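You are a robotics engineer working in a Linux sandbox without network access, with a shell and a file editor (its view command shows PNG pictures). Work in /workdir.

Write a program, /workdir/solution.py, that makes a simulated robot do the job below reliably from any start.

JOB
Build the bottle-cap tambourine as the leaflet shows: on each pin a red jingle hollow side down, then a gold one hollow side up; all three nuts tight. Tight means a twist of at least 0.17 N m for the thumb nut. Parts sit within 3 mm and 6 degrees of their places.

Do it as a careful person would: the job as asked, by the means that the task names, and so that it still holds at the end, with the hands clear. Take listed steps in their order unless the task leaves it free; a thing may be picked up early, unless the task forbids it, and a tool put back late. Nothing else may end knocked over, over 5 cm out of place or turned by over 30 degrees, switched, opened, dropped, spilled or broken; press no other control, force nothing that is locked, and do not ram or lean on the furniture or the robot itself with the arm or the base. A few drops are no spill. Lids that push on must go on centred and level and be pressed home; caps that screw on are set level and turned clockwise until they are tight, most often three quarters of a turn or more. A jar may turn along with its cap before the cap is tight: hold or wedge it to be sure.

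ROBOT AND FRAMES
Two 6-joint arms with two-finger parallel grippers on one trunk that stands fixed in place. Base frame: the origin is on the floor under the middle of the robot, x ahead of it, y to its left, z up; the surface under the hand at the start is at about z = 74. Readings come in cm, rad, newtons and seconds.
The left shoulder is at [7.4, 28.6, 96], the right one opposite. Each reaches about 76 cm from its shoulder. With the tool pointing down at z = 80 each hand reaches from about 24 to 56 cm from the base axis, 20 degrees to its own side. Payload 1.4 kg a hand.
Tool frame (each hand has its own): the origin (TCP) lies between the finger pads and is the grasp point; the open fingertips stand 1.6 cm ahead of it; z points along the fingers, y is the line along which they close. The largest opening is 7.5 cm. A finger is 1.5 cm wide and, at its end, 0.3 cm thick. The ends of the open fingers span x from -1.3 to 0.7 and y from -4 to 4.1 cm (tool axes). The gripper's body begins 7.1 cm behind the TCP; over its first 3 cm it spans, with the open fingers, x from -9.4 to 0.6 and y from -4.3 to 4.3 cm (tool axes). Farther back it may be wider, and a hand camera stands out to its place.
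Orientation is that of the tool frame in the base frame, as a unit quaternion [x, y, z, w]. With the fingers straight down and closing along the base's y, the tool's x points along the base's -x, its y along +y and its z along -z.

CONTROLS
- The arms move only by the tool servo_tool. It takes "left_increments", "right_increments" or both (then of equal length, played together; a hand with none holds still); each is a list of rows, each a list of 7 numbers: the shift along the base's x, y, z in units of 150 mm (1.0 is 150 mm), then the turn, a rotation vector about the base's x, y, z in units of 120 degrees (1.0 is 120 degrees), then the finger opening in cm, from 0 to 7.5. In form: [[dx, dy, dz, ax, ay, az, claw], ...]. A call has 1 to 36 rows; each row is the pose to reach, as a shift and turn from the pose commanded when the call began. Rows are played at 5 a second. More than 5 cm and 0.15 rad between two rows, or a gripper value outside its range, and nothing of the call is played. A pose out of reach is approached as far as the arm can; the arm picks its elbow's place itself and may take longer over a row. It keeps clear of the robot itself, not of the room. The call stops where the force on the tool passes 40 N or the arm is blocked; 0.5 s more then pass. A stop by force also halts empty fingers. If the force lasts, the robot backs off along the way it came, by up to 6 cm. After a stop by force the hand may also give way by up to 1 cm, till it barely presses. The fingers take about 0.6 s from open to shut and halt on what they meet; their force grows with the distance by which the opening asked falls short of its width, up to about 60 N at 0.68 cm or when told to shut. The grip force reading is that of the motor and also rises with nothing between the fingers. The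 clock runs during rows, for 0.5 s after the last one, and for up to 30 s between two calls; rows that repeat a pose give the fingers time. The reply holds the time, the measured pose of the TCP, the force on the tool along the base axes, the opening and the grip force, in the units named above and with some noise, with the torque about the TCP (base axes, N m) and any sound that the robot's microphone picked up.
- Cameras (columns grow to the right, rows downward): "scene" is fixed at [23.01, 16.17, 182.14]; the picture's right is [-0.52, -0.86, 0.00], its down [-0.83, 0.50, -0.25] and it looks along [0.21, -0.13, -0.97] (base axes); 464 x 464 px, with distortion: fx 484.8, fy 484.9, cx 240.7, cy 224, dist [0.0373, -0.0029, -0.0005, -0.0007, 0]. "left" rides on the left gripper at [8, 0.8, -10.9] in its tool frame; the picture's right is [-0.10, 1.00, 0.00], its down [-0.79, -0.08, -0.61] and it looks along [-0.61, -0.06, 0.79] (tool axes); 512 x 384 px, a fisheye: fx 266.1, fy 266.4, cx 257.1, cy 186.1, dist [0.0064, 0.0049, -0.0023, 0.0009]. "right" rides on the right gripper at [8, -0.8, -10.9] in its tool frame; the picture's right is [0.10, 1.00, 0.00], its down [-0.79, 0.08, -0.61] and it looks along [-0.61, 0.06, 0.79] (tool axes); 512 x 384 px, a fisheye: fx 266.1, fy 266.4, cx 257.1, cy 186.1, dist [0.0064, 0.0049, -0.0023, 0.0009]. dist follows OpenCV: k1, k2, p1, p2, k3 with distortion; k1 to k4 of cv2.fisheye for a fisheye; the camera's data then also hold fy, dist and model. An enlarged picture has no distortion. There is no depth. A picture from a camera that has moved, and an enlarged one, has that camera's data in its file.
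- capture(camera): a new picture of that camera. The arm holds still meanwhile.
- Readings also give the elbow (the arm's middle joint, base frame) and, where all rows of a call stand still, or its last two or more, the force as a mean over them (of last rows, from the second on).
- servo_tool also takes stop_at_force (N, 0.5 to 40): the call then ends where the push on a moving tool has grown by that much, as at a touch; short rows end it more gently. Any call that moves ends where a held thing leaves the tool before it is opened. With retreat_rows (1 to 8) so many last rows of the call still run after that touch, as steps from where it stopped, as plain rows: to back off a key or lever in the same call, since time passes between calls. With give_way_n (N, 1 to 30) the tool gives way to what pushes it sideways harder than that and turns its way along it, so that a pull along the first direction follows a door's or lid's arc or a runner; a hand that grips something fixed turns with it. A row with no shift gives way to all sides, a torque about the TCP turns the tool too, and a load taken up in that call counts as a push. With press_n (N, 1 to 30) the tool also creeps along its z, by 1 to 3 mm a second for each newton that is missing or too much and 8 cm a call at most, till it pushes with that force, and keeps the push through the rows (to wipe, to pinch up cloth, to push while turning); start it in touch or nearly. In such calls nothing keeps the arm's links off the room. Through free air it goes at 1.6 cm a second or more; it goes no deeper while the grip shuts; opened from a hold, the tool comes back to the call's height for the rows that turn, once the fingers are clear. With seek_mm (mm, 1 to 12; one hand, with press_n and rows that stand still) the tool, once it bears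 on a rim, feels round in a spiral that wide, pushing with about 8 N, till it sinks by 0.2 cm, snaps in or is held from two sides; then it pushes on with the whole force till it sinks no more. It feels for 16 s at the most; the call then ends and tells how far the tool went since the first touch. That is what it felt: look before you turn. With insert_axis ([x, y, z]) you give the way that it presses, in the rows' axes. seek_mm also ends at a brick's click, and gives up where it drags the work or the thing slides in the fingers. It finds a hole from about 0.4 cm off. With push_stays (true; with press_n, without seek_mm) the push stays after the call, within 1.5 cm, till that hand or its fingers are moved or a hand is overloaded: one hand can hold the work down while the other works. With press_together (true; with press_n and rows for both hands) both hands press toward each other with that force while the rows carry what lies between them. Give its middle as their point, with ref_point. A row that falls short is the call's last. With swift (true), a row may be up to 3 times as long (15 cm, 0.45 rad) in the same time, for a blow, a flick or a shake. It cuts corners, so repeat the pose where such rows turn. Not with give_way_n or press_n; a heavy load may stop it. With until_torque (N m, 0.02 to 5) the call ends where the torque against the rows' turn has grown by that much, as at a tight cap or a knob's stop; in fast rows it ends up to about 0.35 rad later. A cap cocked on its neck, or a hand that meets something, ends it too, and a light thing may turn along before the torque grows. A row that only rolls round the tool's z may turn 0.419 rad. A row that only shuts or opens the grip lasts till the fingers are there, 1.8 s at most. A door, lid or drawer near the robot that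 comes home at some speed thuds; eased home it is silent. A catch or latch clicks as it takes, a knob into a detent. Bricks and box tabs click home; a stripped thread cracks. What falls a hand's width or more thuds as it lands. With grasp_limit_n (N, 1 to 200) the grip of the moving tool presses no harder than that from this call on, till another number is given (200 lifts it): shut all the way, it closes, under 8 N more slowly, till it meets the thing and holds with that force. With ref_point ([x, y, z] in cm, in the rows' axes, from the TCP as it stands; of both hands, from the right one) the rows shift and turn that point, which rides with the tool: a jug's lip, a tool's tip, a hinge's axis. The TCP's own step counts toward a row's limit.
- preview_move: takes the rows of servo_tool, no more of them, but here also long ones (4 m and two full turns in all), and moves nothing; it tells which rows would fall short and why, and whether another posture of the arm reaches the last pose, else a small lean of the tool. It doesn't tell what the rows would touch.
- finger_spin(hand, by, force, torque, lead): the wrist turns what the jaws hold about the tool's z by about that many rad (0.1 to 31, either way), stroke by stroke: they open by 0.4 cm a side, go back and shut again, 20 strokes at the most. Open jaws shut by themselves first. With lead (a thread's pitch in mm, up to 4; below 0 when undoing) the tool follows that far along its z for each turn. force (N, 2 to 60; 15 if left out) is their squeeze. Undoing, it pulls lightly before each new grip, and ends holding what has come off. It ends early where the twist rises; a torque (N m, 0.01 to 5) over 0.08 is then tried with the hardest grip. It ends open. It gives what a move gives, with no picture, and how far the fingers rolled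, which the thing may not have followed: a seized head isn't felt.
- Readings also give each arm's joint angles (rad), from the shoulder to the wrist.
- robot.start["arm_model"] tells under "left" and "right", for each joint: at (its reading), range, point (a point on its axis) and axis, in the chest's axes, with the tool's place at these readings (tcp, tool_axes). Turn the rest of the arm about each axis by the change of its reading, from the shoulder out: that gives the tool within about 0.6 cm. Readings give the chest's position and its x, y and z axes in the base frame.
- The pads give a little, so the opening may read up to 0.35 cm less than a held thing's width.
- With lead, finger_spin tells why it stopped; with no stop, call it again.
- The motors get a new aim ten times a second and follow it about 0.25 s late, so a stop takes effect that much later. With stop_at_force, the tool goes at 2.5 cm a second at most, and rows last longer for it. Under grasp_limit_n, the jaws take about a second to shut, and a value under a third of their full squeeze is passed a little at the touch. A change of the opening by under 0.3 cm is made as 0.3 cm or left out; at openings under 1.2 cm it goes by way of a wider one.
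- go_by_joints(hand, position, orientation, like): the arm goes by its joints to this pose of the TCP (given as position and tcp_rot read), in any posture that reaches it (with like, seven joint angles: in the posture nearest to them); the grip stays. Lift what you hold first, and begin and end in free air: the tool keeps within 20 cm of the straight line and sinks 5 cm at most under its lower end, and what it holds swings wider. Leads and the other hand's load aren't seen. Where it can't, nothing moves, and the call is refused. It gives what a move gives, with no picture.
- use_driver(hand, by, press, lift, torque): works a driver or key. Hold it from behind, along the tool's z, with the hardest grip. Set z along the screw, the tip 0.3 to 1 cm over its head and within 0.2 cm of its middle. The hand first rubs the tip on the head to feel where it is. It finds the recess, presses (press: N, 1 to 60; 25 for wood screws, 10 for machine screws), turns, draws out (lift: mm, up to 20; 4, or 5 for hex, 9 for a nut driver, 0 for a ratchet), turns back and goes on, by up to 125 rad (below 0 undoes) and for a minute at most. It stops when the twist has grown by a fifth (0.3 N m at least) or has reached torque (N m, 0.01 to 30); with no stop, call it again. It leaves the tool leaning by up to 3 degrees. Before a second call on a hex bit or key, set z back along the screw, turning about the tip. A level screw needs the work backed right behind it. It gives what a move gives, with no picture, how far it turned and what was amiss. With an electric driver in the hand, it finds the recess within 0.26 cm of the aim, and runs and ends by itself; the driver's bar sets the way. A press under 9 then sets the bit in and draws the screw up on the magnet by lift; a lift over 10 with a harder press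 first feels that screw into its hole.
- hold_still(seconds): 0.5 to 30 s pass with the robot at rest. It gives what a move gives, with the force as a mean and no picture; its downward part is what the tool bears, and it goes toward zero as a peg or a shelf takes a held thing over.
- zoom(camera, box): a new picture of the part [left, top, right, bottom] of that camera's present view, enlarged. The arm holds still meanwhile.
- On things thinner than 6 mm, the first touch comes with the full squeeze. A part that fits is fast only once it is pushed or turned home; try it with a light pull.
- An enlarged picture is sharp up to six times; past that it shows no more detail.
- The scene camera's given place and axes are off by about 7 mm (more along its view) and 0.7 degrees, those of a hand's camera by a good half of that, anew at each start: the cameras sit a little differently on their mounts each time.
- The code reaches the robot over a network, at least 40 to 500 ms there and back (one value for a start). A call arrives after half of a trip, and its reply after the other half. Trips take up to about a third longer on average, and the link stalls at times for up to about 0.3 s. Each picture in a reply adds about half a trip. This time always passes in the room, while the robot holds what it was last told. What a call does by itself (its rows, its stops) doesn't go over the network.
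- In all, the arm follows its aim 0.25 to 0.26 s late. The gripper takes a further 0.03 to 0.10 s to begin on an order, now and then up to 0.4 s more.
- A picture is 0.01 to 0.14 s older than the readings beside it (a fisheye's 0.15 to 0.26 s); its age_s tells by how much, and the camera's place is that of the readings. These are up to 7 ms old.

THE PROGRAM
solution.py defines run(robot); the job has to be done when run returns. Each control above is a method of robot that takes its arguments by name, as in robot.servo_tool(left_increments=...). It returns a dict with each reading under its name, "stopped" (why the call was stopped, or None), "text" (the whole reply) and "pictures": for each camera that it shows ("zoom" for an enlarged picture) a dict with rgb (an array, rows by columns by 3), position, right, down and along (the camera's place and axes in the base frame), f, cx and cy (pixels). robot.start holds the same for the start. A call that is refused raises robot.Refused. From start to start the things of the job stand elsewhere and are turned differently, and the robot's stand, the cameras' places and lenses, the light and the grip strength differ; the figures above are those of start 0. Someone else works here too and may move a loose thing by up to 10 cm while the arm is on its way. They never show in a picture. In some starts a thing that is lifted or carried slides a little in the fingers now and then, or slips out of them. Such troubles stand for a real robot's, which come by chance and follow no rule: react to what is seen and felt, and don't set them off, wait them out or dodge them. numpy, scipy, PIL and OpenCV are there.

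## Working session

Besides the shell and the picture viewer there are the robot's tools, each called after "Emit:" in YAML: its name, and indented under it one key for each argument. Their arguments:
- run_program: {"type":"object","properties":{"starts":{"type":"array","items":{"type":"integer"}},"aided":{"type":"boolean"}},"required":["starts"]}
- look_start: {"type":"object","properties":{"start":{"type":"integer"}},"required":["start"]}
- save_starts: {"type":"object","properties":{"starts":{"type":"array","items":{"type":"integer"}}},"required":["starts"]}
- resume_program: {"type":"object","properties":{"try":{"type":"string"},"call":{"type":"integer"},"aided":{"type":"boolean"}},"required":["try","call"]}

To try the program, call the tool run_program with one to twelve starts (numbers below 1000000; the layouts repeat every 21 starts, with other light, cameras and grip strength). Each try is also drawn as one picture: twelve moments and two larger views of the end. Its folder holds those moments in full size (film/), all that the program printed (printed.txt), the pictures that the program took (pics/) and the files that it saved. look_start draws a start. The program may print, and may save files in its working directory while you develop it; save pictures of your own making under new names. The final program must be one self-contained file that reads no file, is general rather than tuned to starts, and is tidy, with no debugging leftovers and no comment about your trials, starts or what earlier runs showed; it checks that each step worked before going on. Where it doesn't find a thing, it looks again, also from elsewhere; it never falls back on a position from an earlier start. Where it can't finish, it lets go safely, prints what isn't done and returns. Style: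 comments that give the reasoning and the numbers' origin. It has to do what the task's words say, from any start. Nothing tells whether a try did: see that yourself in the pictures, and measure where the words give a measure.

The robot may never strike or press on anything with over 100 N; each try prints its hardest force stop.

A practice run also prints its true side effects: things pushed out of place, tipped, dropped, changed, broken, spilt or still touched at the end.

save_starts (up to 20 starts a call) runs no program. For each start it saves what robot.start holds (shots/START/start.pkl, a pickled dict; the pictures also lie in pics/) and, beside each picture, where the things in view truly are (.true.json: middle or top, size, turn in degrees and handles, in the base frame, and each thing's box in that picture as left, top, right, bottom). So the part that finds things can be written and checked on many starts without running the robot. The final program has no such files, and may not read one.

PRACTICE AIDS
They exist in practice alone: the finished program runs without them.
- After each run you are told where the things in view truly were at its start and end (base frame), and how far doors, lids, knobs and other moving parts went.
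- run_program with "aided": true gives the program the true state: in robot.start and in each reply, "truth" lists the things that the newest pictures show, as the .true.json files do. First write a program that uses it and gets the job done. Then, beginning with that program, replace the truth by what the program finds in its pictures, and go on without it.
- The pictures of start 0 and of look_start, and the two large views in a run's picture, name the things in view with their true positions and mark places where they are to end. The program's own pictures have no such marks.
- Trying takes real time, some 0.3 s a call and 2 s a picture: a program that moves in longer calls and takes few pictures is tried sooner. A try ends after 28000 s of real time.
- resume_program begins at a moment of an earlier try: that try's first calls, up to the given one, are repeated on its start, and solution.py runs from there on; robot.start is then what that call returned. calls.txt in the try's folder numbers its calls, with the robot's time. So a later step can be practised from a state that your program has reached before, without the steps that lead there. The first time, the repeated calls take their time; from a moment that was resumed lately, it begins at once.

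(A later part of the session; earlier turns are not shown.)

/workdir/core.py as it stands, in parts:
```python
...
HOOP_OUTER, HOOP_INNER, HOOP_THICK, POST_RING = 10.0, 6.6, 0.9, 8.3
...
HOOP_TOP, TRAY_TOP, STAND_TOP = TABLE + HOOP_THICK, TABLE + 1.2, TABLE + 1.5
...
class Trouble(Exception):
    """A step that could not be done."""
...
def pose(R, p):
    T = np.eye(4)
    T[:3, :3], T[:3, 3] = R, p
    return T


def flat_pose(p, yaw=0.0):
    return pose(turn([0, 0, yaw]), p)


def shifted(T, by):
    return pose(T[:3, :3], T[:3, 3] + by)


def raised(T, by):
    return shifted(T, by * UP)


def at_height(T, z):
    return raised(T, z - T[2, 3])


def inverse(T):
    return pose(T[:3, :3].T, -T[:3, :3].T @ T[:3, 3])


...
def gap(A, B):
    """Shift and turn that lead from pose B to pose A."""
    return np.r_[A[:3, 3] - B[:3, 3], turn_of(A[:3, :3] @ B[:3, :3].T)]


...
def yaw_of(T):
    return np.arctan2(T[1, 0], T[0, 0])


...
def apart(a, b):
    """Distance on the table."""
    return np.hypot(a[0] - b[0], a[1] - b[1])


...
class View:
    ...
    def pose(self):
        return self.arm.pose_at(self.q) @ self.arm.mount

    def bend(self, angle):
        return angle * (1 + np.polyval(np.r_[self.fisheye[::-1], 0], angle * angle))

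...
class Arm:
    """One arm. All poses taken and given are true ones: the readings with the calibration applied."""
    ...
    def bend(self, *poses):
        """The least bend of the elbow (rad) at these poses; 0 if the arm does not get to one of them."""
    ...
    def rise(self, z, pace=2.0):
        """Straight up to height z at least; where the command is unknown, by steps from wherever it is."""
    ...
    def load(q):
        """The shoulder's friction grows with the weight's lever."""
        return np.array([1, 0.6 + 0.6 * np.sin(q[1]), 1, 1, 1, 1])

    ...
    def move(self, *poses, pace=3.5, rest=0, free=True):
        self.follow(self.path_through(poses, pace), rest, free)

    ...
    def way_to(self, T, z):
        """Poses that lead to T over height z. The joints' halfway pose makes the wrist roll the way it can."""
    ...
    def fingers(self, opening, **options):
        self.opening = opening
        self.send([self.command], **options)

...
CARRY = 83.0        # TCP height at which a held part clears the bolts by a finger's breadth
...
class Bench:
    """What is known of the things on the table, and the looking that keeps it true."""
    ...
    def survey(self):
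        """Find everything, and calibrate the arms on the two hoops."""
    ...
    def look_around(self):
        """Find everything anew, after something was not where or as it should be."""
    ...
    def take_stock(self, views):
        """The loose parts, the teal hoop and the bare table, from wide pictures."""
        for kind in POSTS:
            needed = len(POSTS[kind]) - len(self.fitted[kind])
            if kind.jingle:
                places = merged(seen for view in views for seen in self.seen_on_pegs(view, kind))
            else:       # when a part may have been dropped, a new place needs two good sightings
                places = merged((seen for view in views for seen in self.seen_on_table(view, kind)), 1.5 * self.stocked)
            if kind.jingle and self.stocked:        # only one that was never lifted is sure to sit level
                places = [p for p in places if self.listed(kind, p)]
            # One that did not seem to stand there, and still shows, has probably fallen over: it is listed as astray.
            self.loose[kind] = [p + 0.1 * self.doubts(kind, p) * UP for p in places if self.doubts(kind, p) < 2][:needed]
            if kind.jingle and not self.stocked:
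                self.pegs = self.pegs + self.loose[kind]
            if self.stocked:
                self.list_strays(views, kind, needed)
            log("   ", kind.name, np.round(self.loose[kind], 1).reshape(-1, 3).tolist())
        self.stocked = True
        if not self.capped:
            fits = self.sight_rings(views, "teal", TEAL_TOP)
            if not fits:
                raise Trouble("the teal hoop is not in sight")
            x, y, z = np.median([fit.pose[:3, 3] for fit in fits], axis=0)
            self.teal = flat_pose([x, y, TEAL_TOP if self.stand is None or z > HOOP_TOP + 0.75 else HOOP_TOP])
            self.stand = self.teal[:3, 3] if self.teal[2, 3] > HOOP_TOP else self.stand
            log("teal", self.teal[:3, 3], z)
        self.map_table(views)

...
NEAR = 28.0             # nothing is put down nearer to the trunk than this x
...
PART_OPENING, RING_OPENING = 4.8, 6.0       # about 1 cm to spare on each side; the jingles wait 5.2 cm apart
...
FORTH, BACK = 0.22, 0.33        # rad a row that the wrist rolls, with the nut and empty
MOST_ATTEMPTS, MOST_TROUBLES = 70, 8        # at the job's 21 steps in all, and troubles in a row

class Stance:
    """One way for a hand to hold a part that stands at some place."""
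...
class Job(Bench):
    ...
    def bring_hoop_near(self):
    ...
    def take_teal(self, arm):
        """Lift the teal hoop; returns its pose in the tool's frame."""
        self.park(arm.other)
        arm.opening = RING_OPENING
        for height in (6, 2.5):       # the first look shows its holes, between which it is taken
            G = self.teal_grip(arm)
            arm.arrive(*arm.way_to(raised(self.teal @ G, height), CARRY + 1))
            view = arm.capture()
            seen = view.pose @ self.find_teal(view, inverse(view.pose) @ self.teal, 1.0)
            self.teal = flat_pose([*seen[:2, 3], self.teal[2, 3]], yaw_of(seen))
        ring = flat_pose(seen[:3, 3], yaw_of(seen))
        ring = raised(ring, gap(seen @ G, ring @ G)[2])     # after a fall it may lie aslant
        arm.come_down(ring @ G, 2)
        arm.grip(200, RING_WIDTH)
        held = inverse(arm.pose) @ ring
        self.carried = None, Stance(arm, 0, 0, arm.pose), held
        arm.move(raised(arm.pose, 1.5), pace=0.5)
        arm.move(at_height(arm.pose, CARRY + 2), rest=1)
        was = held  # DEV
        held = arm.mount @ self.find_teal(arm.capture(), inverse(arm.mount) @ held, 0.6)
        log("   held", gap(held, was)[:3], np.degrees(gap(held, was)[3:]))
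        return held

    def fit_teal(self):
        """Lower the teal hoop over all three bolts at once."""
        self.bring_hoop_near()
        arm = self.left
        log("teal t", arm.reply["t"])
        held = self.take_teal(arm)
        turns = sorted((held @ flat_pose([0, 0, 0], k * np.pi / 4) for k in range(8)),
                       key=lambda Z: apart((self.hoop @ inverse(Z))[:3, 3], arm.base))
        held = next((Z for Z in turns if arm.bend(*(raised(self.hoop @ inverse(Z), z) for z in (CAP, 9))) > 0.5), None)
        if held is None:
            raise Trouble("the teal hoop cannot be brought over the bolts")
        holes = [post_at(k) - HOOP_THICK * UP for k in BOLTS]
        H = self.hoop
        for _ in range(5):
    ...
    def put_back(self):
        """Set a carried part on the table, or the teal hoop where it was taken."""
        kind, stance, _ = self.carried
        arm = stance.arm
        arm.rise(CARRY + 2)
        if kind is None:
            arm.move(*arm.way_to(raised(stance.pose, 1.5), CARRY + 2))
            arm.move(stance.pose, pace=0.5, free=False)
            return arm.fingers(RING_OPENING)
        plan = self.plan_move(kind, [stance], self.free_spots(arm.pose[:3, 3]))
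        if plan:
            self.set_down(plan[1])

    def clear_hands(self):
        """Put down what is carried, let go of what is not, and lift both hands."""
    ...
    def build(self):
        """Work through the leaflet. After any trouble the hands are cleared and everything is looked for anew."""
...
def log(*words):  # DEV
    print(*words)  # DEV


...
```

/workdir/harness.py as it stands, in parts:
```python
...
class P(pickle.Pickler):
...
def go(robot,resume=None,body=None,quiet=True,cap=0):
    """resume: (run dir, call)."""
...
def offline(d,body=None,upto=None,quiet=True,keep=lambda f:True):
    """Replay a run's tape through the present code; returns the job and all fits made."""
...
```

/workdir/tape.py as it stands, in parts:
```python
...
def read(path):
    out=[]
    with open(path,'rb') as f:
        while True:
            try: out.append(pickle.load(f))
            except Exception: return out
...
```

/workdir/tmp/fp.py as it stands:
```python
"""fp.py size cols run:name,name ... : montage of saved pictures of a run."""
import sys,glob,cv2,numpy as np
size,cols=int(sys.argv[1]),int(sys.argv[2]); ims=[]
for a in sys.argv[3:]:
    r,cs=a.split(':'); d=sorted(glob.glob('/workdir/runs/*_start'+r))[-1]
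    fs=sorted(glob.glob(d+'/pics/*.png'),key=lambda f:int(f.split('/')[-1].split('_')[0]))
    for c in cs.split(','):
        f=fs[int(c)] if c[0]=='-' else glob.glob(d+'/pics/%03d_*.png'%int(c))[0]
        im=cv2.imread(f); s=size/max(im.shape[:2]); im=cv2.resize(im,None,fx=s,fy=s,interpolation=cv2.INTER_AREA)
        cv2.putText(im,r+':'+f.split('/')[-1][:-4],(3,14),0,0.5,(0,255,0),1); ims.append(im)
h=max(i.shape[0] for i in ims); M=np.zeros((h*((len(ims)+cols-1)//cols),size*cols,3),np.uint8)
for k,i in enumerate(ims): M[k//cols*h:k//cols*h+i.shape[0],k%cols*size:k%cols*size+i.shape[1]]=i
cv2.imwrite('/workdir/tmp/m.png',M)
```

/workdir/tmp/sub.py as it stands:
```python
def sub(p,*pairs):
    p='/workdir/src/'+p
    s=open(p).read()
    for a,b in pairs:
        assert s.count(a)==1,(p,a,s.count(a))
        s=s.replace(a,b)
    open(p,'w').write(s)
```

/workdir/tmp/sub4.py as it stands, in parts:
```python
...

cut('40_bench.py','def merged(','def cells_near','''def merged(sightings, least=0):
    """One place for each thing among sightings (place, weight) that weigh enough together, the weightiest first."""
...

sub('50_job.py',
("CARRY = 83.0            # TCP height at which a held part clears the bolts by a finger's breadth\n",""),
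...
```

View /workdir/tmp/m.png

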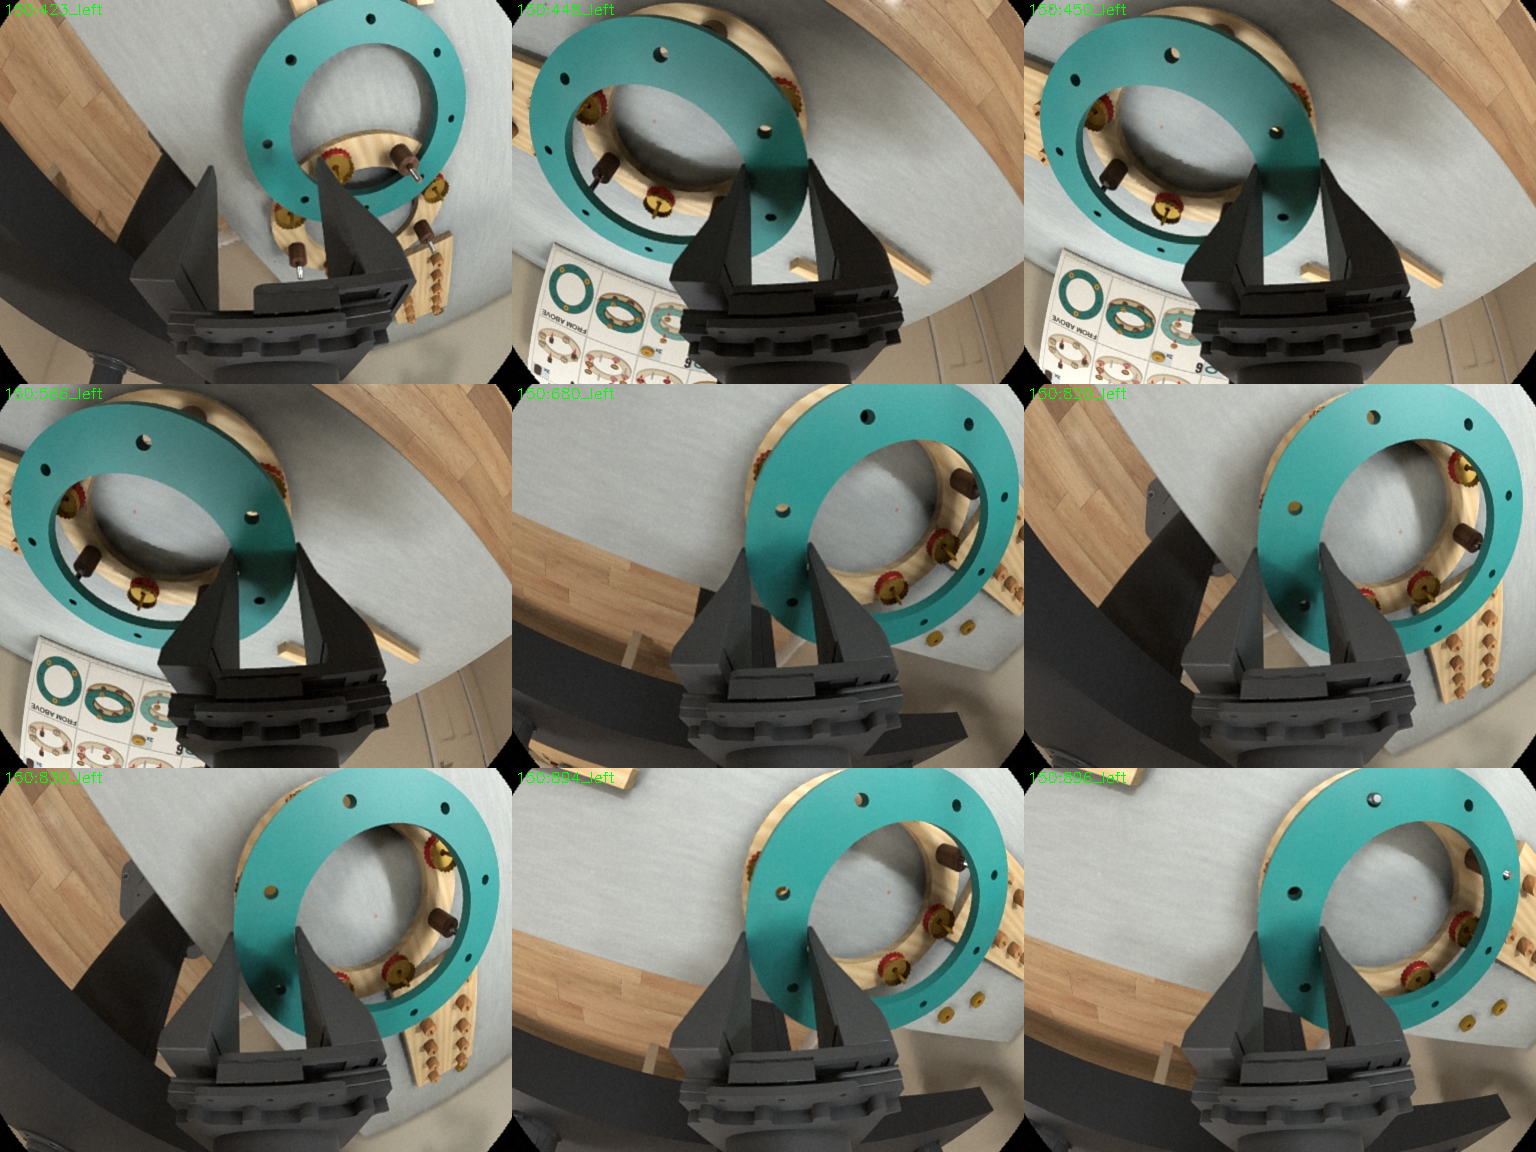

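```bash
cd /workdir/tmp; cat > e.py <<'EOF'
from sub import sub
sub('40_bench.py',
('''            self.stand = self.teal[:3, 3] if self.teal[2, 3] > HOOP_TOP else self.stand
''','''            if self.stand is None or (self.teal[2, 3] > HOOP_TOP and apart((x, y), self.hoop[:3, 3]) > 2 * HOOP_OUTER):
                self.stand = self.teal[:3, 3]       # it lies neither on the table nor across the other hoop
'''))
sub('50_job.py',
('MOST_ATTEMPTS, MOST_TROUBLES = 70, 8        #','MOST_ATTEMPTS, MOST_TROUBLES = 70, 12       #'),
('''        self.carried = None, Stance(arm, 0, 0, arm.pose), held
''','''        stance = Stance(arm, 0, 0, arm.pose)
        self.carried = None, stance, held
'''),
('''        log("   held", gap(held, was)[:3], np.degrees(gap(held, was)[3:]))
        return held
''','''        log("   held", gap(held, was)[:3], np.degrees(gap(held, was)[3:]))
        self.carried = None, stance, held
        return held

    def shelve_teal(self):
        """Lay the held teal hoop on its stand, where it is level and hides nothing; failing that, where it was taken."""
        _, stance, held = self.carried
        arm, clear = stance.arm, apart(self.stand, self.hoop[:3, 3]) > 2 * HOOP_OUTER
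        poses = (flat_pose(self.stand, k * np.pi / 8) @ inverse(held) for k in range(16))
        T = min((T for T in poses if clear and T[0, 3] > NEAR and arm.bend(T, at_height(T, CARRY + 2)) > 0.4),
                key=lambda T: np.linalg.norm(gap(T, arm.pose)[3:]), default=stance.pose)
        log("shelve", self.stand, T[:3, 3], T is stance.pose, np.degrees(gap(T, arm.pose)[3:]))
        arm.move(*arm.way_to(raised(T, 1.5), CARRY + 2))
        arm.move(T, pace=0.5, free=False)
        arm.fingers(RING_OPENING)
'''),
('''        """Set a carried part on the table, or the teal hoop where it was taken."""
        kind, stance, _ = self.carried
        arm = stance.arm
        arm.rise(CARRY + 2)
        if kind is None:
            arm.move(*arm.way_to(raised(stance.pose, 1.5), CARRY + 2))
            arm.move(stance.pose, pace=0.5, free=False)
            return arm.fingers(RING_OPENING)
''','''        """Set what is carried down in a free place."""
        kind, stance, _ = self.carried
        arm = stance.arm
        arm.rise(CARRY + 2)
        if kind is None:
            return self.shelve_teal()
'''))
EOF
python3 e.py; cd ..; ./build.sh
cat > solution.py <<'EOF'
import sys; sys.path.insert(0,'/workdir')
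import harness, core, json, numpy as np, traceback
from core import *
def body(job):
    rng=np.random.default_rng(int(abs(job.left.read[0,3])*1000))
    job.survey(); job.bring_hoop_near()
    arm=job.left; held=job.take_teal(arm)
    c=job.hoop[:3,3]; now=(arm.pose@held)[:3,3]
    to=c+(now-c)*rng.uniform(10,14)/apart(now,c)
    arm.move(shifted(arm.pose,(to-now)*[1,1,0]),rest=1)
    core.log('DROP at',to,'hoop',c,np.degrees(yaw_of(job.hoop)))
    arm.fingers(RING_OPENING); job.carried=None
    job.clear_hands(); job.look_around()
    whole=Job.steps_left
    Job.steps_left=lambda self:[x for x in whole(self) if 'teal' in x[0]]
    sink=Arm.sink
    def once(self,*a):
        Arm.sink=sink; raise Trouble('forced')
    Arm.sink=once
    job.build()
def run(robot):
    harness.go(robot,body=body,cap=21)
EOF
```

```text
(no output)
```

Emit:
run_program:
  starts: [150,208,212,214]

```text
start 150: the program ran to its end; ended at 489 s after 226 calls; force stops 0; side effects: none; picture: runs/041_start150/film.png
truly, at the start (base frame, cm): pinned hoop middle [55.8, 6.4, 76.6], turned 96.0 degrees; teal hoop middle [46.5, 32.8, 75.9], turned -88.0 degrees; red jingle middle [41.0, -10.3, 76.5], turned -88.0 degrees; gold jingle middle [46.6, -10.2, 77.0], turned -88.0 degrees; red jingle middle [41.2, -15.5, 76.5], turned -65.0 degrees; gold jingle middle [46.8, -15.4, 77.0], turned -65.0 degrees; red jingle middle [41.3, -20.7, 76.5], turned -42.0 degrees; gold jingle middle [46.9, -20.6, 77.0], turned -42.0 degrees; red jingle middle [41.5, -25.9, 76.5], turned -19.0 degrees; gold jingle middle [47.0, -25.8, 77.0], turned -19.0 degrees; red jingle middle [41.6, -31.1, 76.5], turned 4.0 degrees; gold jingle middle [47.2, -31.0, 77.0], turned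 4.0 degrees; spacer bead middle [41.8, 14.2, 75.1], turned -58.0 degrees; spacer bead middle [36.4, 10.9, 75.1], turned 178.0 degrees; spacer bead middle [30.6, 45.2, 75.1], turned 145.0 degrees; thumb nut middle [28.5, -18.2, 74.4], turned -94.0 degrees
truly, at the end (base frame, cm): pinned hoop middle [37.9, 4.4, 76.6], turned 94.0 degrees; teal hoop middle [37.8, 4.4, 75.3], turned -131.0 degrees; red jingle middle [41.0, -10.3, 76.5], turned -88.0 degrees; gold jingle middle [46.6, -10.2, 77.0], turned -88.0 degrees; red jingle middle [41.2, -15.5, 76.5], turned -65.0 degrees; gold jingle middle [46.8, -15.4, 77.0], turned -65.0 degrees; red jingle middle [41.3, -20.7, 76.5], turned -42.0 degrees; gold jingle middle [46.9, -20.6, 77.0], turned -42.0 degrees; red jingle middle [41.5, -25.9, 76.5], turned -19.0 degrees; gold jingle middle [47.0, -25.8, 77.0], turned -19.0 degrees; red jingle middle [41.6, -31.1, 76.5], turned 4.0 degrees; gold jingle middle [47.2, -31.0, 77.0], turned 4.0 degrees; spacer bead middle [35.8, 19.6, 75.1], turned -52.0 degrees; spacer bead middle [32.4, -10.3, 75.1], turned 138.0 degrees; spacer bead middle [30.6, 45.2, 75.1], turned 145.0 degrees; thumb nut middle [28.5, -18.2, 74.4], turned -94.0 degrees
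Trouble: forced
The tambourine is built, with all three nuts tight.

start 208: the program ran to its end; ended at 420 s after 191 calls; force stops 0; side effects: none; picture: runs/041_start208/film.png
truly, at the start (base frame, cm): pinned hoop middle [51.5, 3.1, 76.6], turned -66.0 degrees; teal hoop middle [50.8, 37.3, 75.9], turned -74.0 degrees; red jingle middle [47.8, -17.5, 76.5], turned -87.0 degrees; gold jingle middle [53.4, -17.2, 77.0], turned -87.0 degrees; red jingle middle [48.1, -22.7, 76.5], turned -64.0 degrees; gold jingle middle [53.7, -22.4, 77.0], turned -64.0 degrees; red jingle middle [48.4, -27.9, 76.5], turned -41.0 degrees; gold jingle middle [54.0, -27.6, 77.0], turned -41.0 degrees; red jingle middle [48.7, -33.1, 76.5], turned -18.0 degrees; gold jingle middle [54.2, -32.8, 77.0], turned -18.0 degrees; red jingle middle [48.9, -38.2, 76.5], turned 5.0 degrees; gold jingle middle [54.5, -37.9, 77.0], turned 5.0 degrees; spacer bead middle [44.3, 21.5, 75.1], turned 157.0 degrees; spacer bead middle [34.9, 42.8, 75.1], turned 137.0 degrees; spacer bead middle [29.0, 20.0, 75.1], turned -7.0 degrees; thumb nut middle [68.3, -30.4, 74.4], turned 30.0 degrees
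truly, at the end (base frame, cm): pinned hoop middle [45.2, -2.9, 76.6], turned -65.0 degrees; teal hoop middle [45.2, -2.9, 75.3], turned -110.0 degrees; red jingle middle [47.8, -17.5, 76.5], turned -87.0 degrees; gold jingle middle [53.4, -17.2, 77.0], turned -87.0 degrees; red jingle middle [48.1, -22.7, 76.5], turned -64.0 degrees; gold jingle middle [53.7, -22.4, 77.0], turned -64.0 degrees; red jingle middle [48.4, -27.9, 76.5], turned -41.0 degrees; gold jingle middle [54.0, -27.6, 77.0], turned -41.0 degrees; red jingle middle [48.7, -33.1, 76.5], turned -18.0 degrees; gold jingle middle [54.2, -32.8, 77.0], turned -18.0 degrees; red jingle middle [48.9, -38.2, 76.5], turned 5.0 degrees; gold jingle middle [54.5, -37.9, 77.0], turned 5.0 degrees; spacer bead middle [44.3, 21.5, 75.1], turned 157.0 degrees; spacer bead middle [34.9, 42.8, 75.1], turned 137.0 degrees; spacer bead middle [29.0, 20.0, 75.1], turned -7.0 degrees; thumb nut middle [68.3, -30.4, 74.4], turned 30.0 degrees
Trouble: forced
The tambourine is built, with all three nuts tight.

start 212: the program ran to its end; ended at 1150 s after 463 calls; force stops 0; side effects: none; picture: runs/041_start212/film.png
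truly, at the start (base frame, cm): pinned hoop middle [47.2, 4.2, 76.6], turned -81.0 degrees; teal hoop middle [49.8, 28.9, 75.9], turned -91.0 degrees; red jingle middle [48.5, -14.8, 76.5], turned -88.0 degrees; gold jingle middle [54.1, -14.6, 77.0], turned -88.0 degrees; gold jingle middle [54.3, -19.8, 77.0], turned -65.0 degrees; red jingle middle [48.9, -25.2, 76.5], turned -42.0 degrees; gold jingle middle [54.5, -25.0, 77.0], turned -42.0 degrees; red jingle middle [49.1, -30.4, 76.5], turned -19.0 degrees; gold jingle middle [54.7, -30.2, 77.0], turned -19.0 degrees; red jingle middle [49.3, -35.6, 76.5], turned 4.0 degrees; gold jingle middle [54.9, -35.4, 77.0], turned 4.0 degrees; spacer bead middle [34.3, 26.6, 75.1], turned 158.0 degrees; spacer bead middle [47.6, 43.1, 75.1], turned 81.0 degrees; spacer bead middle [31.4, -3.7, 75.1], turned -160.0 degrees; thumb nut middle [68.5, -33.6, 74.4], turned -40.0 degrees; thumb nut middle [52.1, -48.6, 74.4], turned 83.0 degrees
truly, at the end (base frame, cm): pinned hoop middle [44.1, -0.2, 76.6], turned -83.0 degrees; teal hoop middle [45.7, 13.2, 77.0], turned -88.0 degrees; red jingle middle [48.5, -14.8, 76.5], turned -88.0 degrees; gold jingle middle [54.1, -14.6, 77.0], turned -88.0 degrees; red jingle middle [48.7, -20.0, 76.5], turned -65.0 degrees; gold jingle middle [54.3, -19.8, 77.0], turned -65.0 degrees; red jingle middle [48.9, -25.2, 76.5], turned -42.0 degrees; gold jingle middle [54.5, -25.0, 77.0], turned -42.0 degrees; red jingle middle [49.1, -30.4, 76.5], turned -19.0 degrees; gold jingle middle [54.7, -30.2, 77.0], turned -19.0 degrees; red jingle middle [49.3, -35.6, 76.5], turned 4.0 degrees; gold jingle middle [54.9, -35.4, 77.0], turned 4.0 degrees; spacer bead middle [34.3,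 26.6, 75.1], turned 158.0 degrees; spacer bead middle [47.6, 43.1, 75.1], turned 81.0 degrees; spacer bead middle [31.4, -3.7, 75.1], turned -160.0 degrees; thumb nut middle [68.5, -33.6, 74.4], turned -40.0 degrees
Trouble: the teal hoop is not where it should be
Trouble: the teal hoop is not where it should be
Trouble: the teal hoop is not where it should be
Trouble: the teal hoop is not where it should be
Trouble: the teal hoop is not where it should be
Trouble: the teal hoop is not where it should be
Trouble: the teal hoop is not where it should be
Trouble: the teal hoop is not where it should be
Trouble: the teal hoop is not where it should be
Trouble: the teal hoop is not where it should be
cap

start 214: the program ran to its end; ended at 1068 s after 497 calls; force stops 0; side effects: none; picture: runs/041_start214/film.png
truly, at the start (base frame, cm): pinned hoop middle [48.1, 12.4, 76.6], turned 8.0 degrees; teal hoop middle [50.9, 38.2, 75.9], turned -105.0 degrees; red jingle middle [46.5, -12.5, 76.5], turned -83.0 degrees; gold jingle middle [52.1, -11.9, 77.0], turned -83.0 degrees; red jingle middle [47.1, -17.7, 76.5], turned -60.0 degrees; gold jingle middle [52.7, -17.0, 77.0], turned -60.0 degrees; red jingle middle [47.7, -22.9, 76.5], turned -37.0 degrees; gold jingle middle [53.3, -22.2, 77.0], turned -37.0 degrees; red jingle middle [48.3, -28.0, 76.5], turned -14.0 degrees; gold jingle middle [53.9, -27.4, 77.0], turned -14.0 degrees; red jingle middle [48.9, -33.2, 76.5], turned 9.0 degrees; gold jingle middle [54.5, -32.5, 77.0], turned 9.0 degrees; spacer bead middle [27.8, 33.4, 75.1], turned -11.0 degrees; spacer bead middle [32.9, 22.7, 75.1], turned 77.0 degrees; spacer bead middle [32.9, 0.6, 75.1], turned 95.0 degrees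; thumb nut middle [47.5, -44.4, 74.4], turned 165.0 degrees
truly, at the end (base frame, cm): pinned hoop middle [40.0, 3.3, 76.6], turned 8.0 degrees; teal hoop middle [43.4, 16.8, 77.5], turned -106.0 degrees; red jingle middle [46.5, -12.5, 76.5], turned -83.0 degrees; gold jingle middle [52.1, -11.9, 77.0], turned -83.0 degrees; red jingle middle [47.1, -17.7, 76.5], turned -60.0 degrees; gold jingle middle [52.7, -17.0, 77.0], turned -60.0 degrees; red jingle middle [47.7, -22.9, 76.5], turned -37.0 degrees; gold jingle middle [53.3, -22.2, 77.0], turned -37.0 degrees; red jingle middle [48.3, -28.0, 76.5], turned -14.0 degrees; gold jingle middle [53.9, -27.4, 77.0], turned -14.0 degrees; red jingle middle [48.9, -33.2, 76.5], turned 9.0 degrees; gold jingle middle [54.5, -32.5, 77.0], turned 9.0 degrees; spacer bead middle [27.8, 33.4, 75.1], turned -11.0 degrees; spacer bead middle [32.9, 22.7, 75.1], turned 77.0 degrees; spacer bead middle [30.0, -9.4, 75.1], turned 89.0 degrees; thumb nut middle [47.5, -44.4, 74.4], turned 165.0 degrees
Trouble: the teal hoop is not where it should be
Trouble: the teal hoop is not where it should be
Trouble: the teal hoop is not where it should be
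Trouble: the teal hoop is not where it should be
Trouble: the teal hoop is not where it should be
Trouble: the teal hoop is not where it should be
Trouble: the teal hoop is not where it should be
Trouble: the teal hoop is not where it should be
Trouble: the teal hoop is not where it should be
Trouble: the teal hoop is not where it should be
cap
```

```bash
cd /workdir; cp tmp/final_v2.py solution.py; for s in 150 208 212 214; do echo == $s; grep -n "DROP\|TROUBLE\|teal\|shelve\|\] hoop\|held\|down\|grip off\|width" runs/041_start$s/log.txt | cut -c1-170 | head -22; done; ls runs/041_start212/*.pkl | head -5; grep -n "^class Fit" -A75 src/20_vision.py; grep -n "^def fit_at" -A12 src/20_vision.py; grep -n "^def spot_ring" -A22 src/20_vision.py;  grep -n "^def teal_edges" -A14 src/20_vision.py
```

```text
== 150
2:[42] hoop [55.17  7.35 74.9 ] 97
7:[42] teal [45.28 33.53 76.4 ] 76.3552925666764
12:[47]    grip off [-0.01  0.05 -0.01]
13:[48]    width 1.88 17.1
17:[58]    grip off [ 0.05 -0.04 -0.01]
18:[59]    width 1.86 17.3
22:[70]    grip off [0.06 0.   0.06]
23:[71]    width 2.34 17.3
26:[82]    grip off [ 0.14 -0.    0.06]
27:[83]    width 3.5 28.6
29:[90]    teal [ 0.01  0.   -0.12] 2.750000000000001 share 0.78 0.81
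30:[92]    teal [-0.03  0.02 -0.1 ] 0.7500000000000011 share 0.73 0.77
31:[94]    grip off [-0.04  0.04 -0.05]
32:[95]    width 3.42 57.8
33:[98]    teal [-0.14 -0.28 -0.18] 1.7499999999999993 share 0.78 0.81
34:[98]    held [ 0.34 -0.11  0.03] [ 0.09  0.06 -2.05]
35:[99] DROP at [39.87 15.2  78.02] hoop [37.47  4.69 74.9 ] 49.95687126456434
36:[134] hoop [37.43  5.1  74.9 ] 95
42:[134] teal [39.88 14.82 76.4 ] 76.81049589461233
43:[134] teal t 252.4
44:[137]    teal [-0.03  0.3  -0.62] 4.25 share 0.78 0.77
45:[139]    teal [-0.02  0.45 -0.5 ] -0.24999999999999717 share 0.71 0.75
== 208
2:[42] hoop [51.38  2.27 74.9 ] -66
7:[42] teal [51.22 36.6  76.4 ] 76.27572231028206
11:[48]    grip off [-0.09 -0.03 -0.11]
12:[49]    width 3.53 27.3
14:[56]    teal [ 0.02 -0.08 -0.08] 14.749999999999998 share 0.76 0.76
15:[59]    teal [-0.07 -0.05 -0.03] 0.25000000000000033 share 0.67 0.67
16:[61]    grip off [-0.03  0.05 -0.03]
17:[62]    width 3.46 60.2
18:[65]    teal [ 0.06 -0.16 -0.01] -0.24999999999999717 share 0.73 0.73
19:[65]    held [0.13 0.08 0.09] [-0.62 -0.17 -0.06]
20:[66] DROP at [46.7   8.21 77.46] hoop [45.24 -3.62 74.9 ] -110.52506918540892
21:[101] hoop [45.11 -3.7  74.9 ] -66
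26:[101] teal [46.04  8.19 74.9 ] 75.40230530893596
27:[101] teal t 179.5
28:[104]    teal [ 0.03  0.45 -0.65] 15.25 share 0.76 0.74
29:[106]    teal [-0.02  0.51 -0.61] -0.24999999999999717 share 0.74 0.74
30:[108]    grip off [-0.09  0.04 -0.06]
31:[109]    width 3.46 59.9
32:[112]    teal [-0.16 -0.12 -0.07] 0.7500000000000011 share 0.75 0.77
33:[112]    held [ 0.16 -0.15  0.02] [ 0.03 -4.16 -1.13]
35:[114]    teal [-0.   -0.01 -0.01] 0.7500000000000011 share 0.75 0.76
38:[116]    teal [-0. -0. -0.] 0.25000000000000033 share 0.73 0.75
== 212
2:[42] hoop [48.02  2.57 74.9 ] -84
7:[42] teal [51.52 27.16 76.4 ] 76.30506888198411
11:[47]    grip off [-0.1   0.06 -0.07]
12:[48]    width 3.5 31.7
14:[55]    teal [-0.06  0.    0.14] -4.24999999999999 share 0.74 0.74
15:[57]    teal [-0.03 -0.11  0.01] -0.24999999999999717 share 0.75 0.78
16:[59]    grip off [-0.31  0.11 -0.22]
17:[60]    grip off [-0.3  0.1 -0.2]
18:[61]    width 3.45 54.6
19:[64]    teal [-0.3  -0.29 -0.17] 2.25 share 0.76 0.77
20:[64]    held [ 0.36 -0.26  0.04] [ 0.14 -0.01 -2.9 ]
21:[65] DROP at [47.41 11.86 79.05] hoop [44.83 -1.79 74.9 ] -129.85647552011739
22:[100] hoop [44.76 -1.67 74.9 ] -85
27:[100] teal [46.81 11.68 76.4 ] 77.35904563361822
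28:[100] teal t 191.5
29:[103]    teal [ 0.06  0.61 -0.85] 1.2499999999999987 share 0.76 0.75
30:[105] TROUBLE ['the teal hoop'] the teal hoop is not where it should be 
32:[139] hoop [44.73 -1.63 74.9 ] -85
37:[139] teal [46.75 11.69 76.4 ] 77.40578196831117
38:[139] teal t 288.4
39:[142]    teal [ 0.1   0.57 -0.88] 1.2499999999999987 share 0.76 0.76
40:[144] TROUBLE ['the teal hoop'] the teal hoop is not where it should be 
== 214
2:[42] hoop [48.25 11.16 74.9 ] 7
7:[42] teal [51.93 36.93 76.4 ] 76.235303941594
12:[47]    grip off [-0.22 -0.26 -0.33]
13:[48]    grip off [-0.22 -0.19 -0.29]
14:[49]    width 1.92 18.0
17:[60]    grip off [-0.05  0.04 -0.12]
18:[61]    width 3.52 26.0
20:[69]    teal [-0.13 -0.15 -0.02] -17.750000000000004 share 0.73 0.71
21:[72]    teal [-0.03 -0.29 -0.01] -0.24999999999999717 share 0.70 0.67
22:[74]    grip off [-0.08 -0.08 -0.03]
23:[75]    width 3.44 55.8
24:[78]    teal [ 0.07 -0.28 -0.15] -1.2499999999999987 share 0.69 0.71
25:[78]    held [0.3  0.1  0.05] [-0.48 -0.28  1.5 ]
26:[79] DROP at [44.12 15.43 78.22] hoop [39.97  2.13 74.9 ] -38.87363446095488
27:[114] hoop [40.05  2.25 74.9 ] 6
32:[114] teal [43.84 15.8  76.4 ] 77.87753193803263
33:[114] teal t 196.1
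34:[117]    teal [ 0.01  0.82 -1.36] -18.249999999999996 share 0.79 0.79
35:[119] TROUBLE ['the teal hoop'] the teal hoop is not where it should be 
37:[153] hoop [40.04  2.28 74.9 ] 6
42:[153] teal [43.82 15.8  76.4 ] 77.8495531519915
43:[153] teal t 281.7
runs/041_start212/ck_105.pkl
runs/041_start212/ck_144.pkl
runs/041_start212/ck_183.pkl
runs/041_start212/ck_222.pkl
runs/041_start212/ck_261.pkl
197:class Fit:
198-    """A shape's pose in a camera's frame, drawn onto the edges of the picture.
199-
200-    slack is how far (cm, rad; the thing's own axes) the first guess may be off, and reach how far (cm)
201-    edges are sought at first. The search narrows from there to about two pixels. Other views may join in.
202-    """
203-
204-    def __init__(self, view, shape, guess, slack, reach, rough=0.0, others=()):
205-        self.view, M, moved = view, guess, np.zeros(6)
206-        links = [(view, np.eye(4))] + [(other, inverse(other.pose) @ view.pose) for other in others]
207-        scale = view.focal[0] / np.linalg.norm(guess[:3, 3])
208-        finest = max(2.0, rough * scale)
209-        reaches = [max(reach * scale, finest)] * 2
210-        while reaches[-1] > finest:
211-            reaches.append(max(reaches[-1] * 0.65, finest))
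212-        prior = np.diag(1 / np.array(slack, float) ** 2)
213-        for reach in reaches + [finest]:
214-            fine = reach <= max(5, 1.6 * finest)
215-            rows = [row for each, link in links for row in self.measure(each, shape, link @ M, reach, fine)]
216-            A, offset, quality = (np.concatenate(part) for part in zip(*rows))
217-            noise, x = max(reach / 3, 0.8), np.zeros(6)
218-            for share in (1.2, 0.9, 0.7, 0.55, 0.5, 0.5):
219-                w = quality * np.clip(1 - ((offset - A @ x) / (share * reach)) ** 2, 0, 1) ** 2
220-                self.certainty = A.T @ (A * w[:, None]) / noise ** 2
221-                x = np.linalg.solve(self.certainty + prior, A.T @ (w * offset) / noise ** 2 - prior @ moved)
222-            M, moved = M @ pose(turn(x[3:]), x[:3]), moved + x
223-        self.local = M
224-        self.share = np.sum(w > 0.3) / max(len(w), 30)      # found, of the edge points that lie in the picture
225-        self.match = w.sum() / max(len(w), 30)
226-
227-    @staticmethod
228-    def measure(view, shape, M, reach, fine):
229-        """For each set of edge points: how a change of pose would move them, their offsets and their weights."""
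230-        for points, along, out, layer in shape(inverse(M)[:3, 3]):
231-            if not len(points) or (layer in ("bright", "any") and not fine):
232-                continue
233-            C = apply(M, points)
234-            uv = view.pixels(C)
235-            J = np.stack([(view.pixels(C + e * 1e-3) - uv) * 1e3 for e in M[:3, :3].T], -1)
236-            normals = np.einsum("nij,nj->ni", J, along)[:, ::-1] * [1, -1]
237-            normals /= np.linalg.norm(normals, axis=1, keepdims=True) + 1e-9
238-            normals *= np.sign(np.einsum("nij,nj,ni->n", J, out, normals))[:, None]
239-            slopes = np.einsum("ni,nij->nj", normals, J)
240-            offset, quality = seek_edges(view, uv, normals, reach, layer, fine)
241-            inside = np.all((uv > 4) & (uv < np.array(view.rgb.shape[1::-1]) - 5), axis=1)
242-            yield [part[inside] for part in (np.c_[slopes, np.cross(points, slopes)], offset, quality)]
243-
244-    @property
245-    def pose(self):
246-        return self.view.pose @ self.local
247-
248-
249-def fit_at(view, shape, T, slack, reach, rough=0.0, others=()):
250-    """Fit from a guess given in the base frame."""
251-    return Fit(view, shape, inverse(view.pose) @ T, slack, reach, rough, others)
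252-
253-
254-# ---------------------------------------------------------------- finding things
255-
256-GRID = 0.5      # cm a cell in maps of the table
257-GRID_X, GRID_Y = np.meshgrid(np.arange(10, 95, GRID), np.arange(-80, 80, GRID), indexing="ij")
258-
259-
260-def from_above(view, image, z):
261-    """An image of this view laid out on the plane at height z; 0 where the picture doesn't show it."""
262-    return np.nan_to_num(sample(image, view.project(np.stack([GRID_X, GRID_Y, np.full_like(GRID_X, z)], -1))))
263-
264-
265-def spot_ring(view, colour, z):
266-    """Best place for a hoop of this colour near height z, and the share of a perfect match that it has.
267-
268-    To an arm that is not yet calibrated the hoop may seem some cm higher or lower than it is.
269-    """
270-    r = np.hypot(*np.meshgrid(*[np.arange(-12, 12.1, GRID)] * 2))
271-    band = (r > HOOP_INNER) & (r < HOOP_OUTER)
272-    rims = ((r > HOOP_INNER - 2.5) & (r < HOOP_INNER - 0.5), (r > HOOP_OUTER + 0.5) & (r < HOOP_OUTER + 2))
249:def fit_at(view, shape, T, slack, reach, rough=0.0, others=()):
250-    """Fit from a guess given in the base frame."""
251-    return Fit(view, shape, inverse(view.pose) @ T, slack, reach, rough, others)
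252-
253-
254-# ---------------------------------------------------------------- finding things
255-
256-GRID = 0.5      # cm a cell in maps of the table
257-GRID_X, GRID_Y = np.meshgrid(np.arange(10, 95, GRID), np.arange(-80, 80, GRID), indexing="ij")
258-
259-
260-def from_above(view, image, z):
261-    """An image of this view laid out on the plane at height z; 0 where the picture doesn't show it."""
265:def spot_ring(view, colour, z):
266-    """Best place for a hoop of this colour near height z, and the share of a perfect match that it has.
267-
268-    To an arm that is not yet calibrated the hoop may seem some cm higher or lower than it is.
269-    """
270-    r = np.hypot(*np.meshgrid(*[np.arange(-12, 12.1, GRID)] * 2))
271-    band = (r > HOOP_INNER) & (r < HOOP_OUTER)
272-    rims = ((r > HOOP_INNER - 2.5) & (r < HOOP_INNER - 0.5), (r > HOOP_OUTER + 0.5) & (r < HOOP_OUTER + 2))
273-    heights, scores = z + np.arange(-7.5, 8, 1.5), []
274-    for height in heights:
275-        layout = from_above(view, view.layer(colour), height)
276-        on, inside, outside = (cv2.filter2D(layout, -1, (m / m.sum()).astype(np.float32)) for m in (band, *rims))
277-        scores.append(on - np.maximum(inside, outside))
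278-    level, row, column = np.unravel_index(np.argmax(scores), np.shape(scores))
279-    return np.array([GRID_X[row, column], GRID_Y[row, column], heights[level]]), scores[level][row, column]
280-
281-
282-def spot_yaw(fits, capped):
283-    """The hoop's turn. Pins are brass and bolts colourless; on the teal hoop only the bolts or their nuts stand out."""
284-    angles = np.radians(np.arange(360))
285-    brass, steel = np.zeros(360), np.zeros(360)
286-    for fit in fits:
287-        M = fit.local @ flat_pose([0, 0, 0], -yaw_of(fit.pose))
166:def teal_edges(eye, holes=True):
167-    return ring_edges(eye, "teal") + [edge for k in range(8 * holes) for edge in hole_edges(0.375, 0, "any", post_at(k), 16)]
168-
169-
170-# ---------------------------------------------------------------- fitting shapes to pictures
171-
172-def seek_edges(view, uv, normals, reach, layer, fine):
173-    """Along each normal, the offset (px) at which the layer falls off, and its weight.
174-
175-    A fine search takes the steepest change of colour there, which blur and shading don't shift.
176-    """
177-    step = max(0.5, reach / 16)
178-    blur = max(1.6, reach / 12 / step)
179-    skip = int(round(1.5 * blur)) + 1
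180-    s = np.arange(-int(reach / step) - skip - 1, int(reach / step) + skip + 2) * step
```

```bash
cd /workdir; ./py tmp/fp.py 512 2 212:-1 214:-1; cp tmp/m.png tmp/m0.png; python3 - <<'EOF'
import glob,json
for s in (212,214):
    fs=sorted(glob.glob('/workdir/runs/041_start%d/pics/*.json'%s),key=lambda f:int(f.split('/')[-1].split('_')[0]))
    print([ (f.split('/')[-1][:-5]) for f in fs if 'left' in f and json.load(open(f))['position'][2]<97][:6])
EOF
```

```text
['058_left', '069_left', '071_left', '074_left', '082_left', '129_left']
['074_left', '084_left', '088_left', '092_left', '099_left', '144_left']
```

```bash
cd /workdir; nproc; cp runs/041_start212/solution.py tmp/drop_body.py; cat > tmp/teal_o.py <<'EOF'
import sys; sys.path.insert(0,'/workdir'); sys.path.insert(0,'/workdir/tmp')
import harness, core, numpy as np, pickle, drop_body
from core import *
s,upto=sys.argv[1],int(sys.argv[2])
sr=Bench.sight_rings; ft=Bench.find_teal; out=[]
def tilt(T): return np.degrees(np.arccos(T[2,2]))
def sr2(self,views,colour,z):
    f=sr(self,views,colour,z)
    if colour=='teal' and self.hoop is not None: print(s,'wide',[('%.1f'%tilt(x.pose),'%.1f'%x.pose[2,3],'%.2f'%x.share) for x in f],flush=True); out.append(('wide',[(x.pose,x.share) for x in f]))
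    return f
def ft2(self,view,guess,reach):
    out.append(('view',view,guess))
    with open('/workdir/tmp/teal_%s.pkl'%s,'wb') as f: harness.P(f).dump((self,out))
    L=ft(self,view,guess,reach); T=view.pose@L
    print(s,'close','%.1f'%tilt(T),T[:3,3],T[:3,2],flush=True); return L
Bench.sight_rings=sr2; Bench.find_teal=ft2
harness.offline('/workdir/runs/041_start'+s,drop_body.body,upto,keep=lambda f:False)
EOF
for a in "150 140" "208 107" "212 106" "214 120"; do (./py tmp/teal_o.py $a > "tmp/o_${a% *}.txt" 2>&1 &) ; done; sleep 75; cat tmp/o_150.txt tmp/o_208.txt tmp/o_212.txt tmp/o_214.txt
```

```text
2
150 wide [('0.2', '76.3', '0.64'), ('0.1', '76.4', '0.85'), ('0.5', '76.4', '0.85'), ('0.2', '76.4', '0.72'), ('0.3', '76.2', '0.77')]
150 close 0.1 [45.27 33.6  76.49] [0. 0. 1.]
150 close 0.2 [45.23 33.63 76.5 ] [0. 0. 1.]
150 close 2.4 [44.18 34.08 83.61] [ 0.04 -0.    1.  ]
208 wide [('0.6', '76.4', '0.60'), ('0.4', '76.4', '0.78'), ('0.4', '76.3', '0.76'), ('0.5', '76.2', '0.66'), ('0.0', '76.2', '0.69'), ('0.5', '75.8', '0.57')]
208 close 0.5 [51.2  36.71 76.41] [ 0.01 -0.    1.  ]
208 close 0.5 [51.26 36.64 76.4 ] [ 0.01 -0.    1.  ]
208 close 2.6 [50.18 36.28 83.53] [0.04 0.01 1.  ]
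208 wide [('3.7', '75.3', '0.64'), ('3.6', '75.4', '0.65'), ('4.1', '75.4', '0.75'), ('4.2', '75.6', '0.74'), ('3.9', '75.4', '0.73'), ('3.8', '75.3', '0.76'), ('3.6', '75.6', '0.82'), ('3.4', '75.6', '0.67')]
208 close 4.1 [46.09  8.22 75.69] [0.01 0.07 1.  ]
208 close 4.2 [46.07  8.21 75.69] [0.01 0.07 1.  ]
212 wide [('0.0', '76.2', '0.68'), ('0.1', '76.3', '0.83'), ('0.4', '76.3', '0.82'), ('0.3', '76.3', '0.75'), ('0.5', '76.4', '0.63')]
212 close 0.4 [51.62 27.21 76.29] [ 0. -0.  1.]
212 close 0.3 [51.57 27.28 76.32] [0.01 0.   1.  ]
212 close 1.8 [50.44 27.83 83.9 ] [ 0.03 -0.    1.  ]
212 wide [('14.5', '77.4', '0.70'), ('14.2', '77.3', '0.73'), ('14.1', '77.4', '0.80'), ('14.9', '77.2', '0.60'), ('14.2', '77.2', '0.67'), ('13.6', '77.5', '0.75')]
212 close 13.9 [46.87 11.68 77.45] [-0.23  0.05  0.97]
Trouble: the teal hoop is not where it should be
214 wide [('0.2', '76.2', '0.58'), ('0.4', '76.4', '0.72'), ('0.3', '76.3', '0.70'), ('0.3', '76.1', '0.62'), ('0.3', '76.1', '0.67')]
214 close 0.4 [51.77 37.02 76.32] [ 0.01 -0.    1.  ]
214 close 0.5 [51.8  36.78 76.22] [ 0.01 -0.    1.  ]
214 close 2.7 [50.6  36.19 83.41] [0.05 0.01 1.  ]
214 wide [('18.5', '77.8', '0.67'), ('18.6', '77.8', '0.77'), ('18.3', '77.9', '0.85'), ('18.4', '77.9', '0.63'), ('18.5', '77.9', '0.58')]
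214 close 18.7 [43.8  15.99 77.98] [0.19 0.26 0.95]
Trouble: the teal hoop is not where it should be
```

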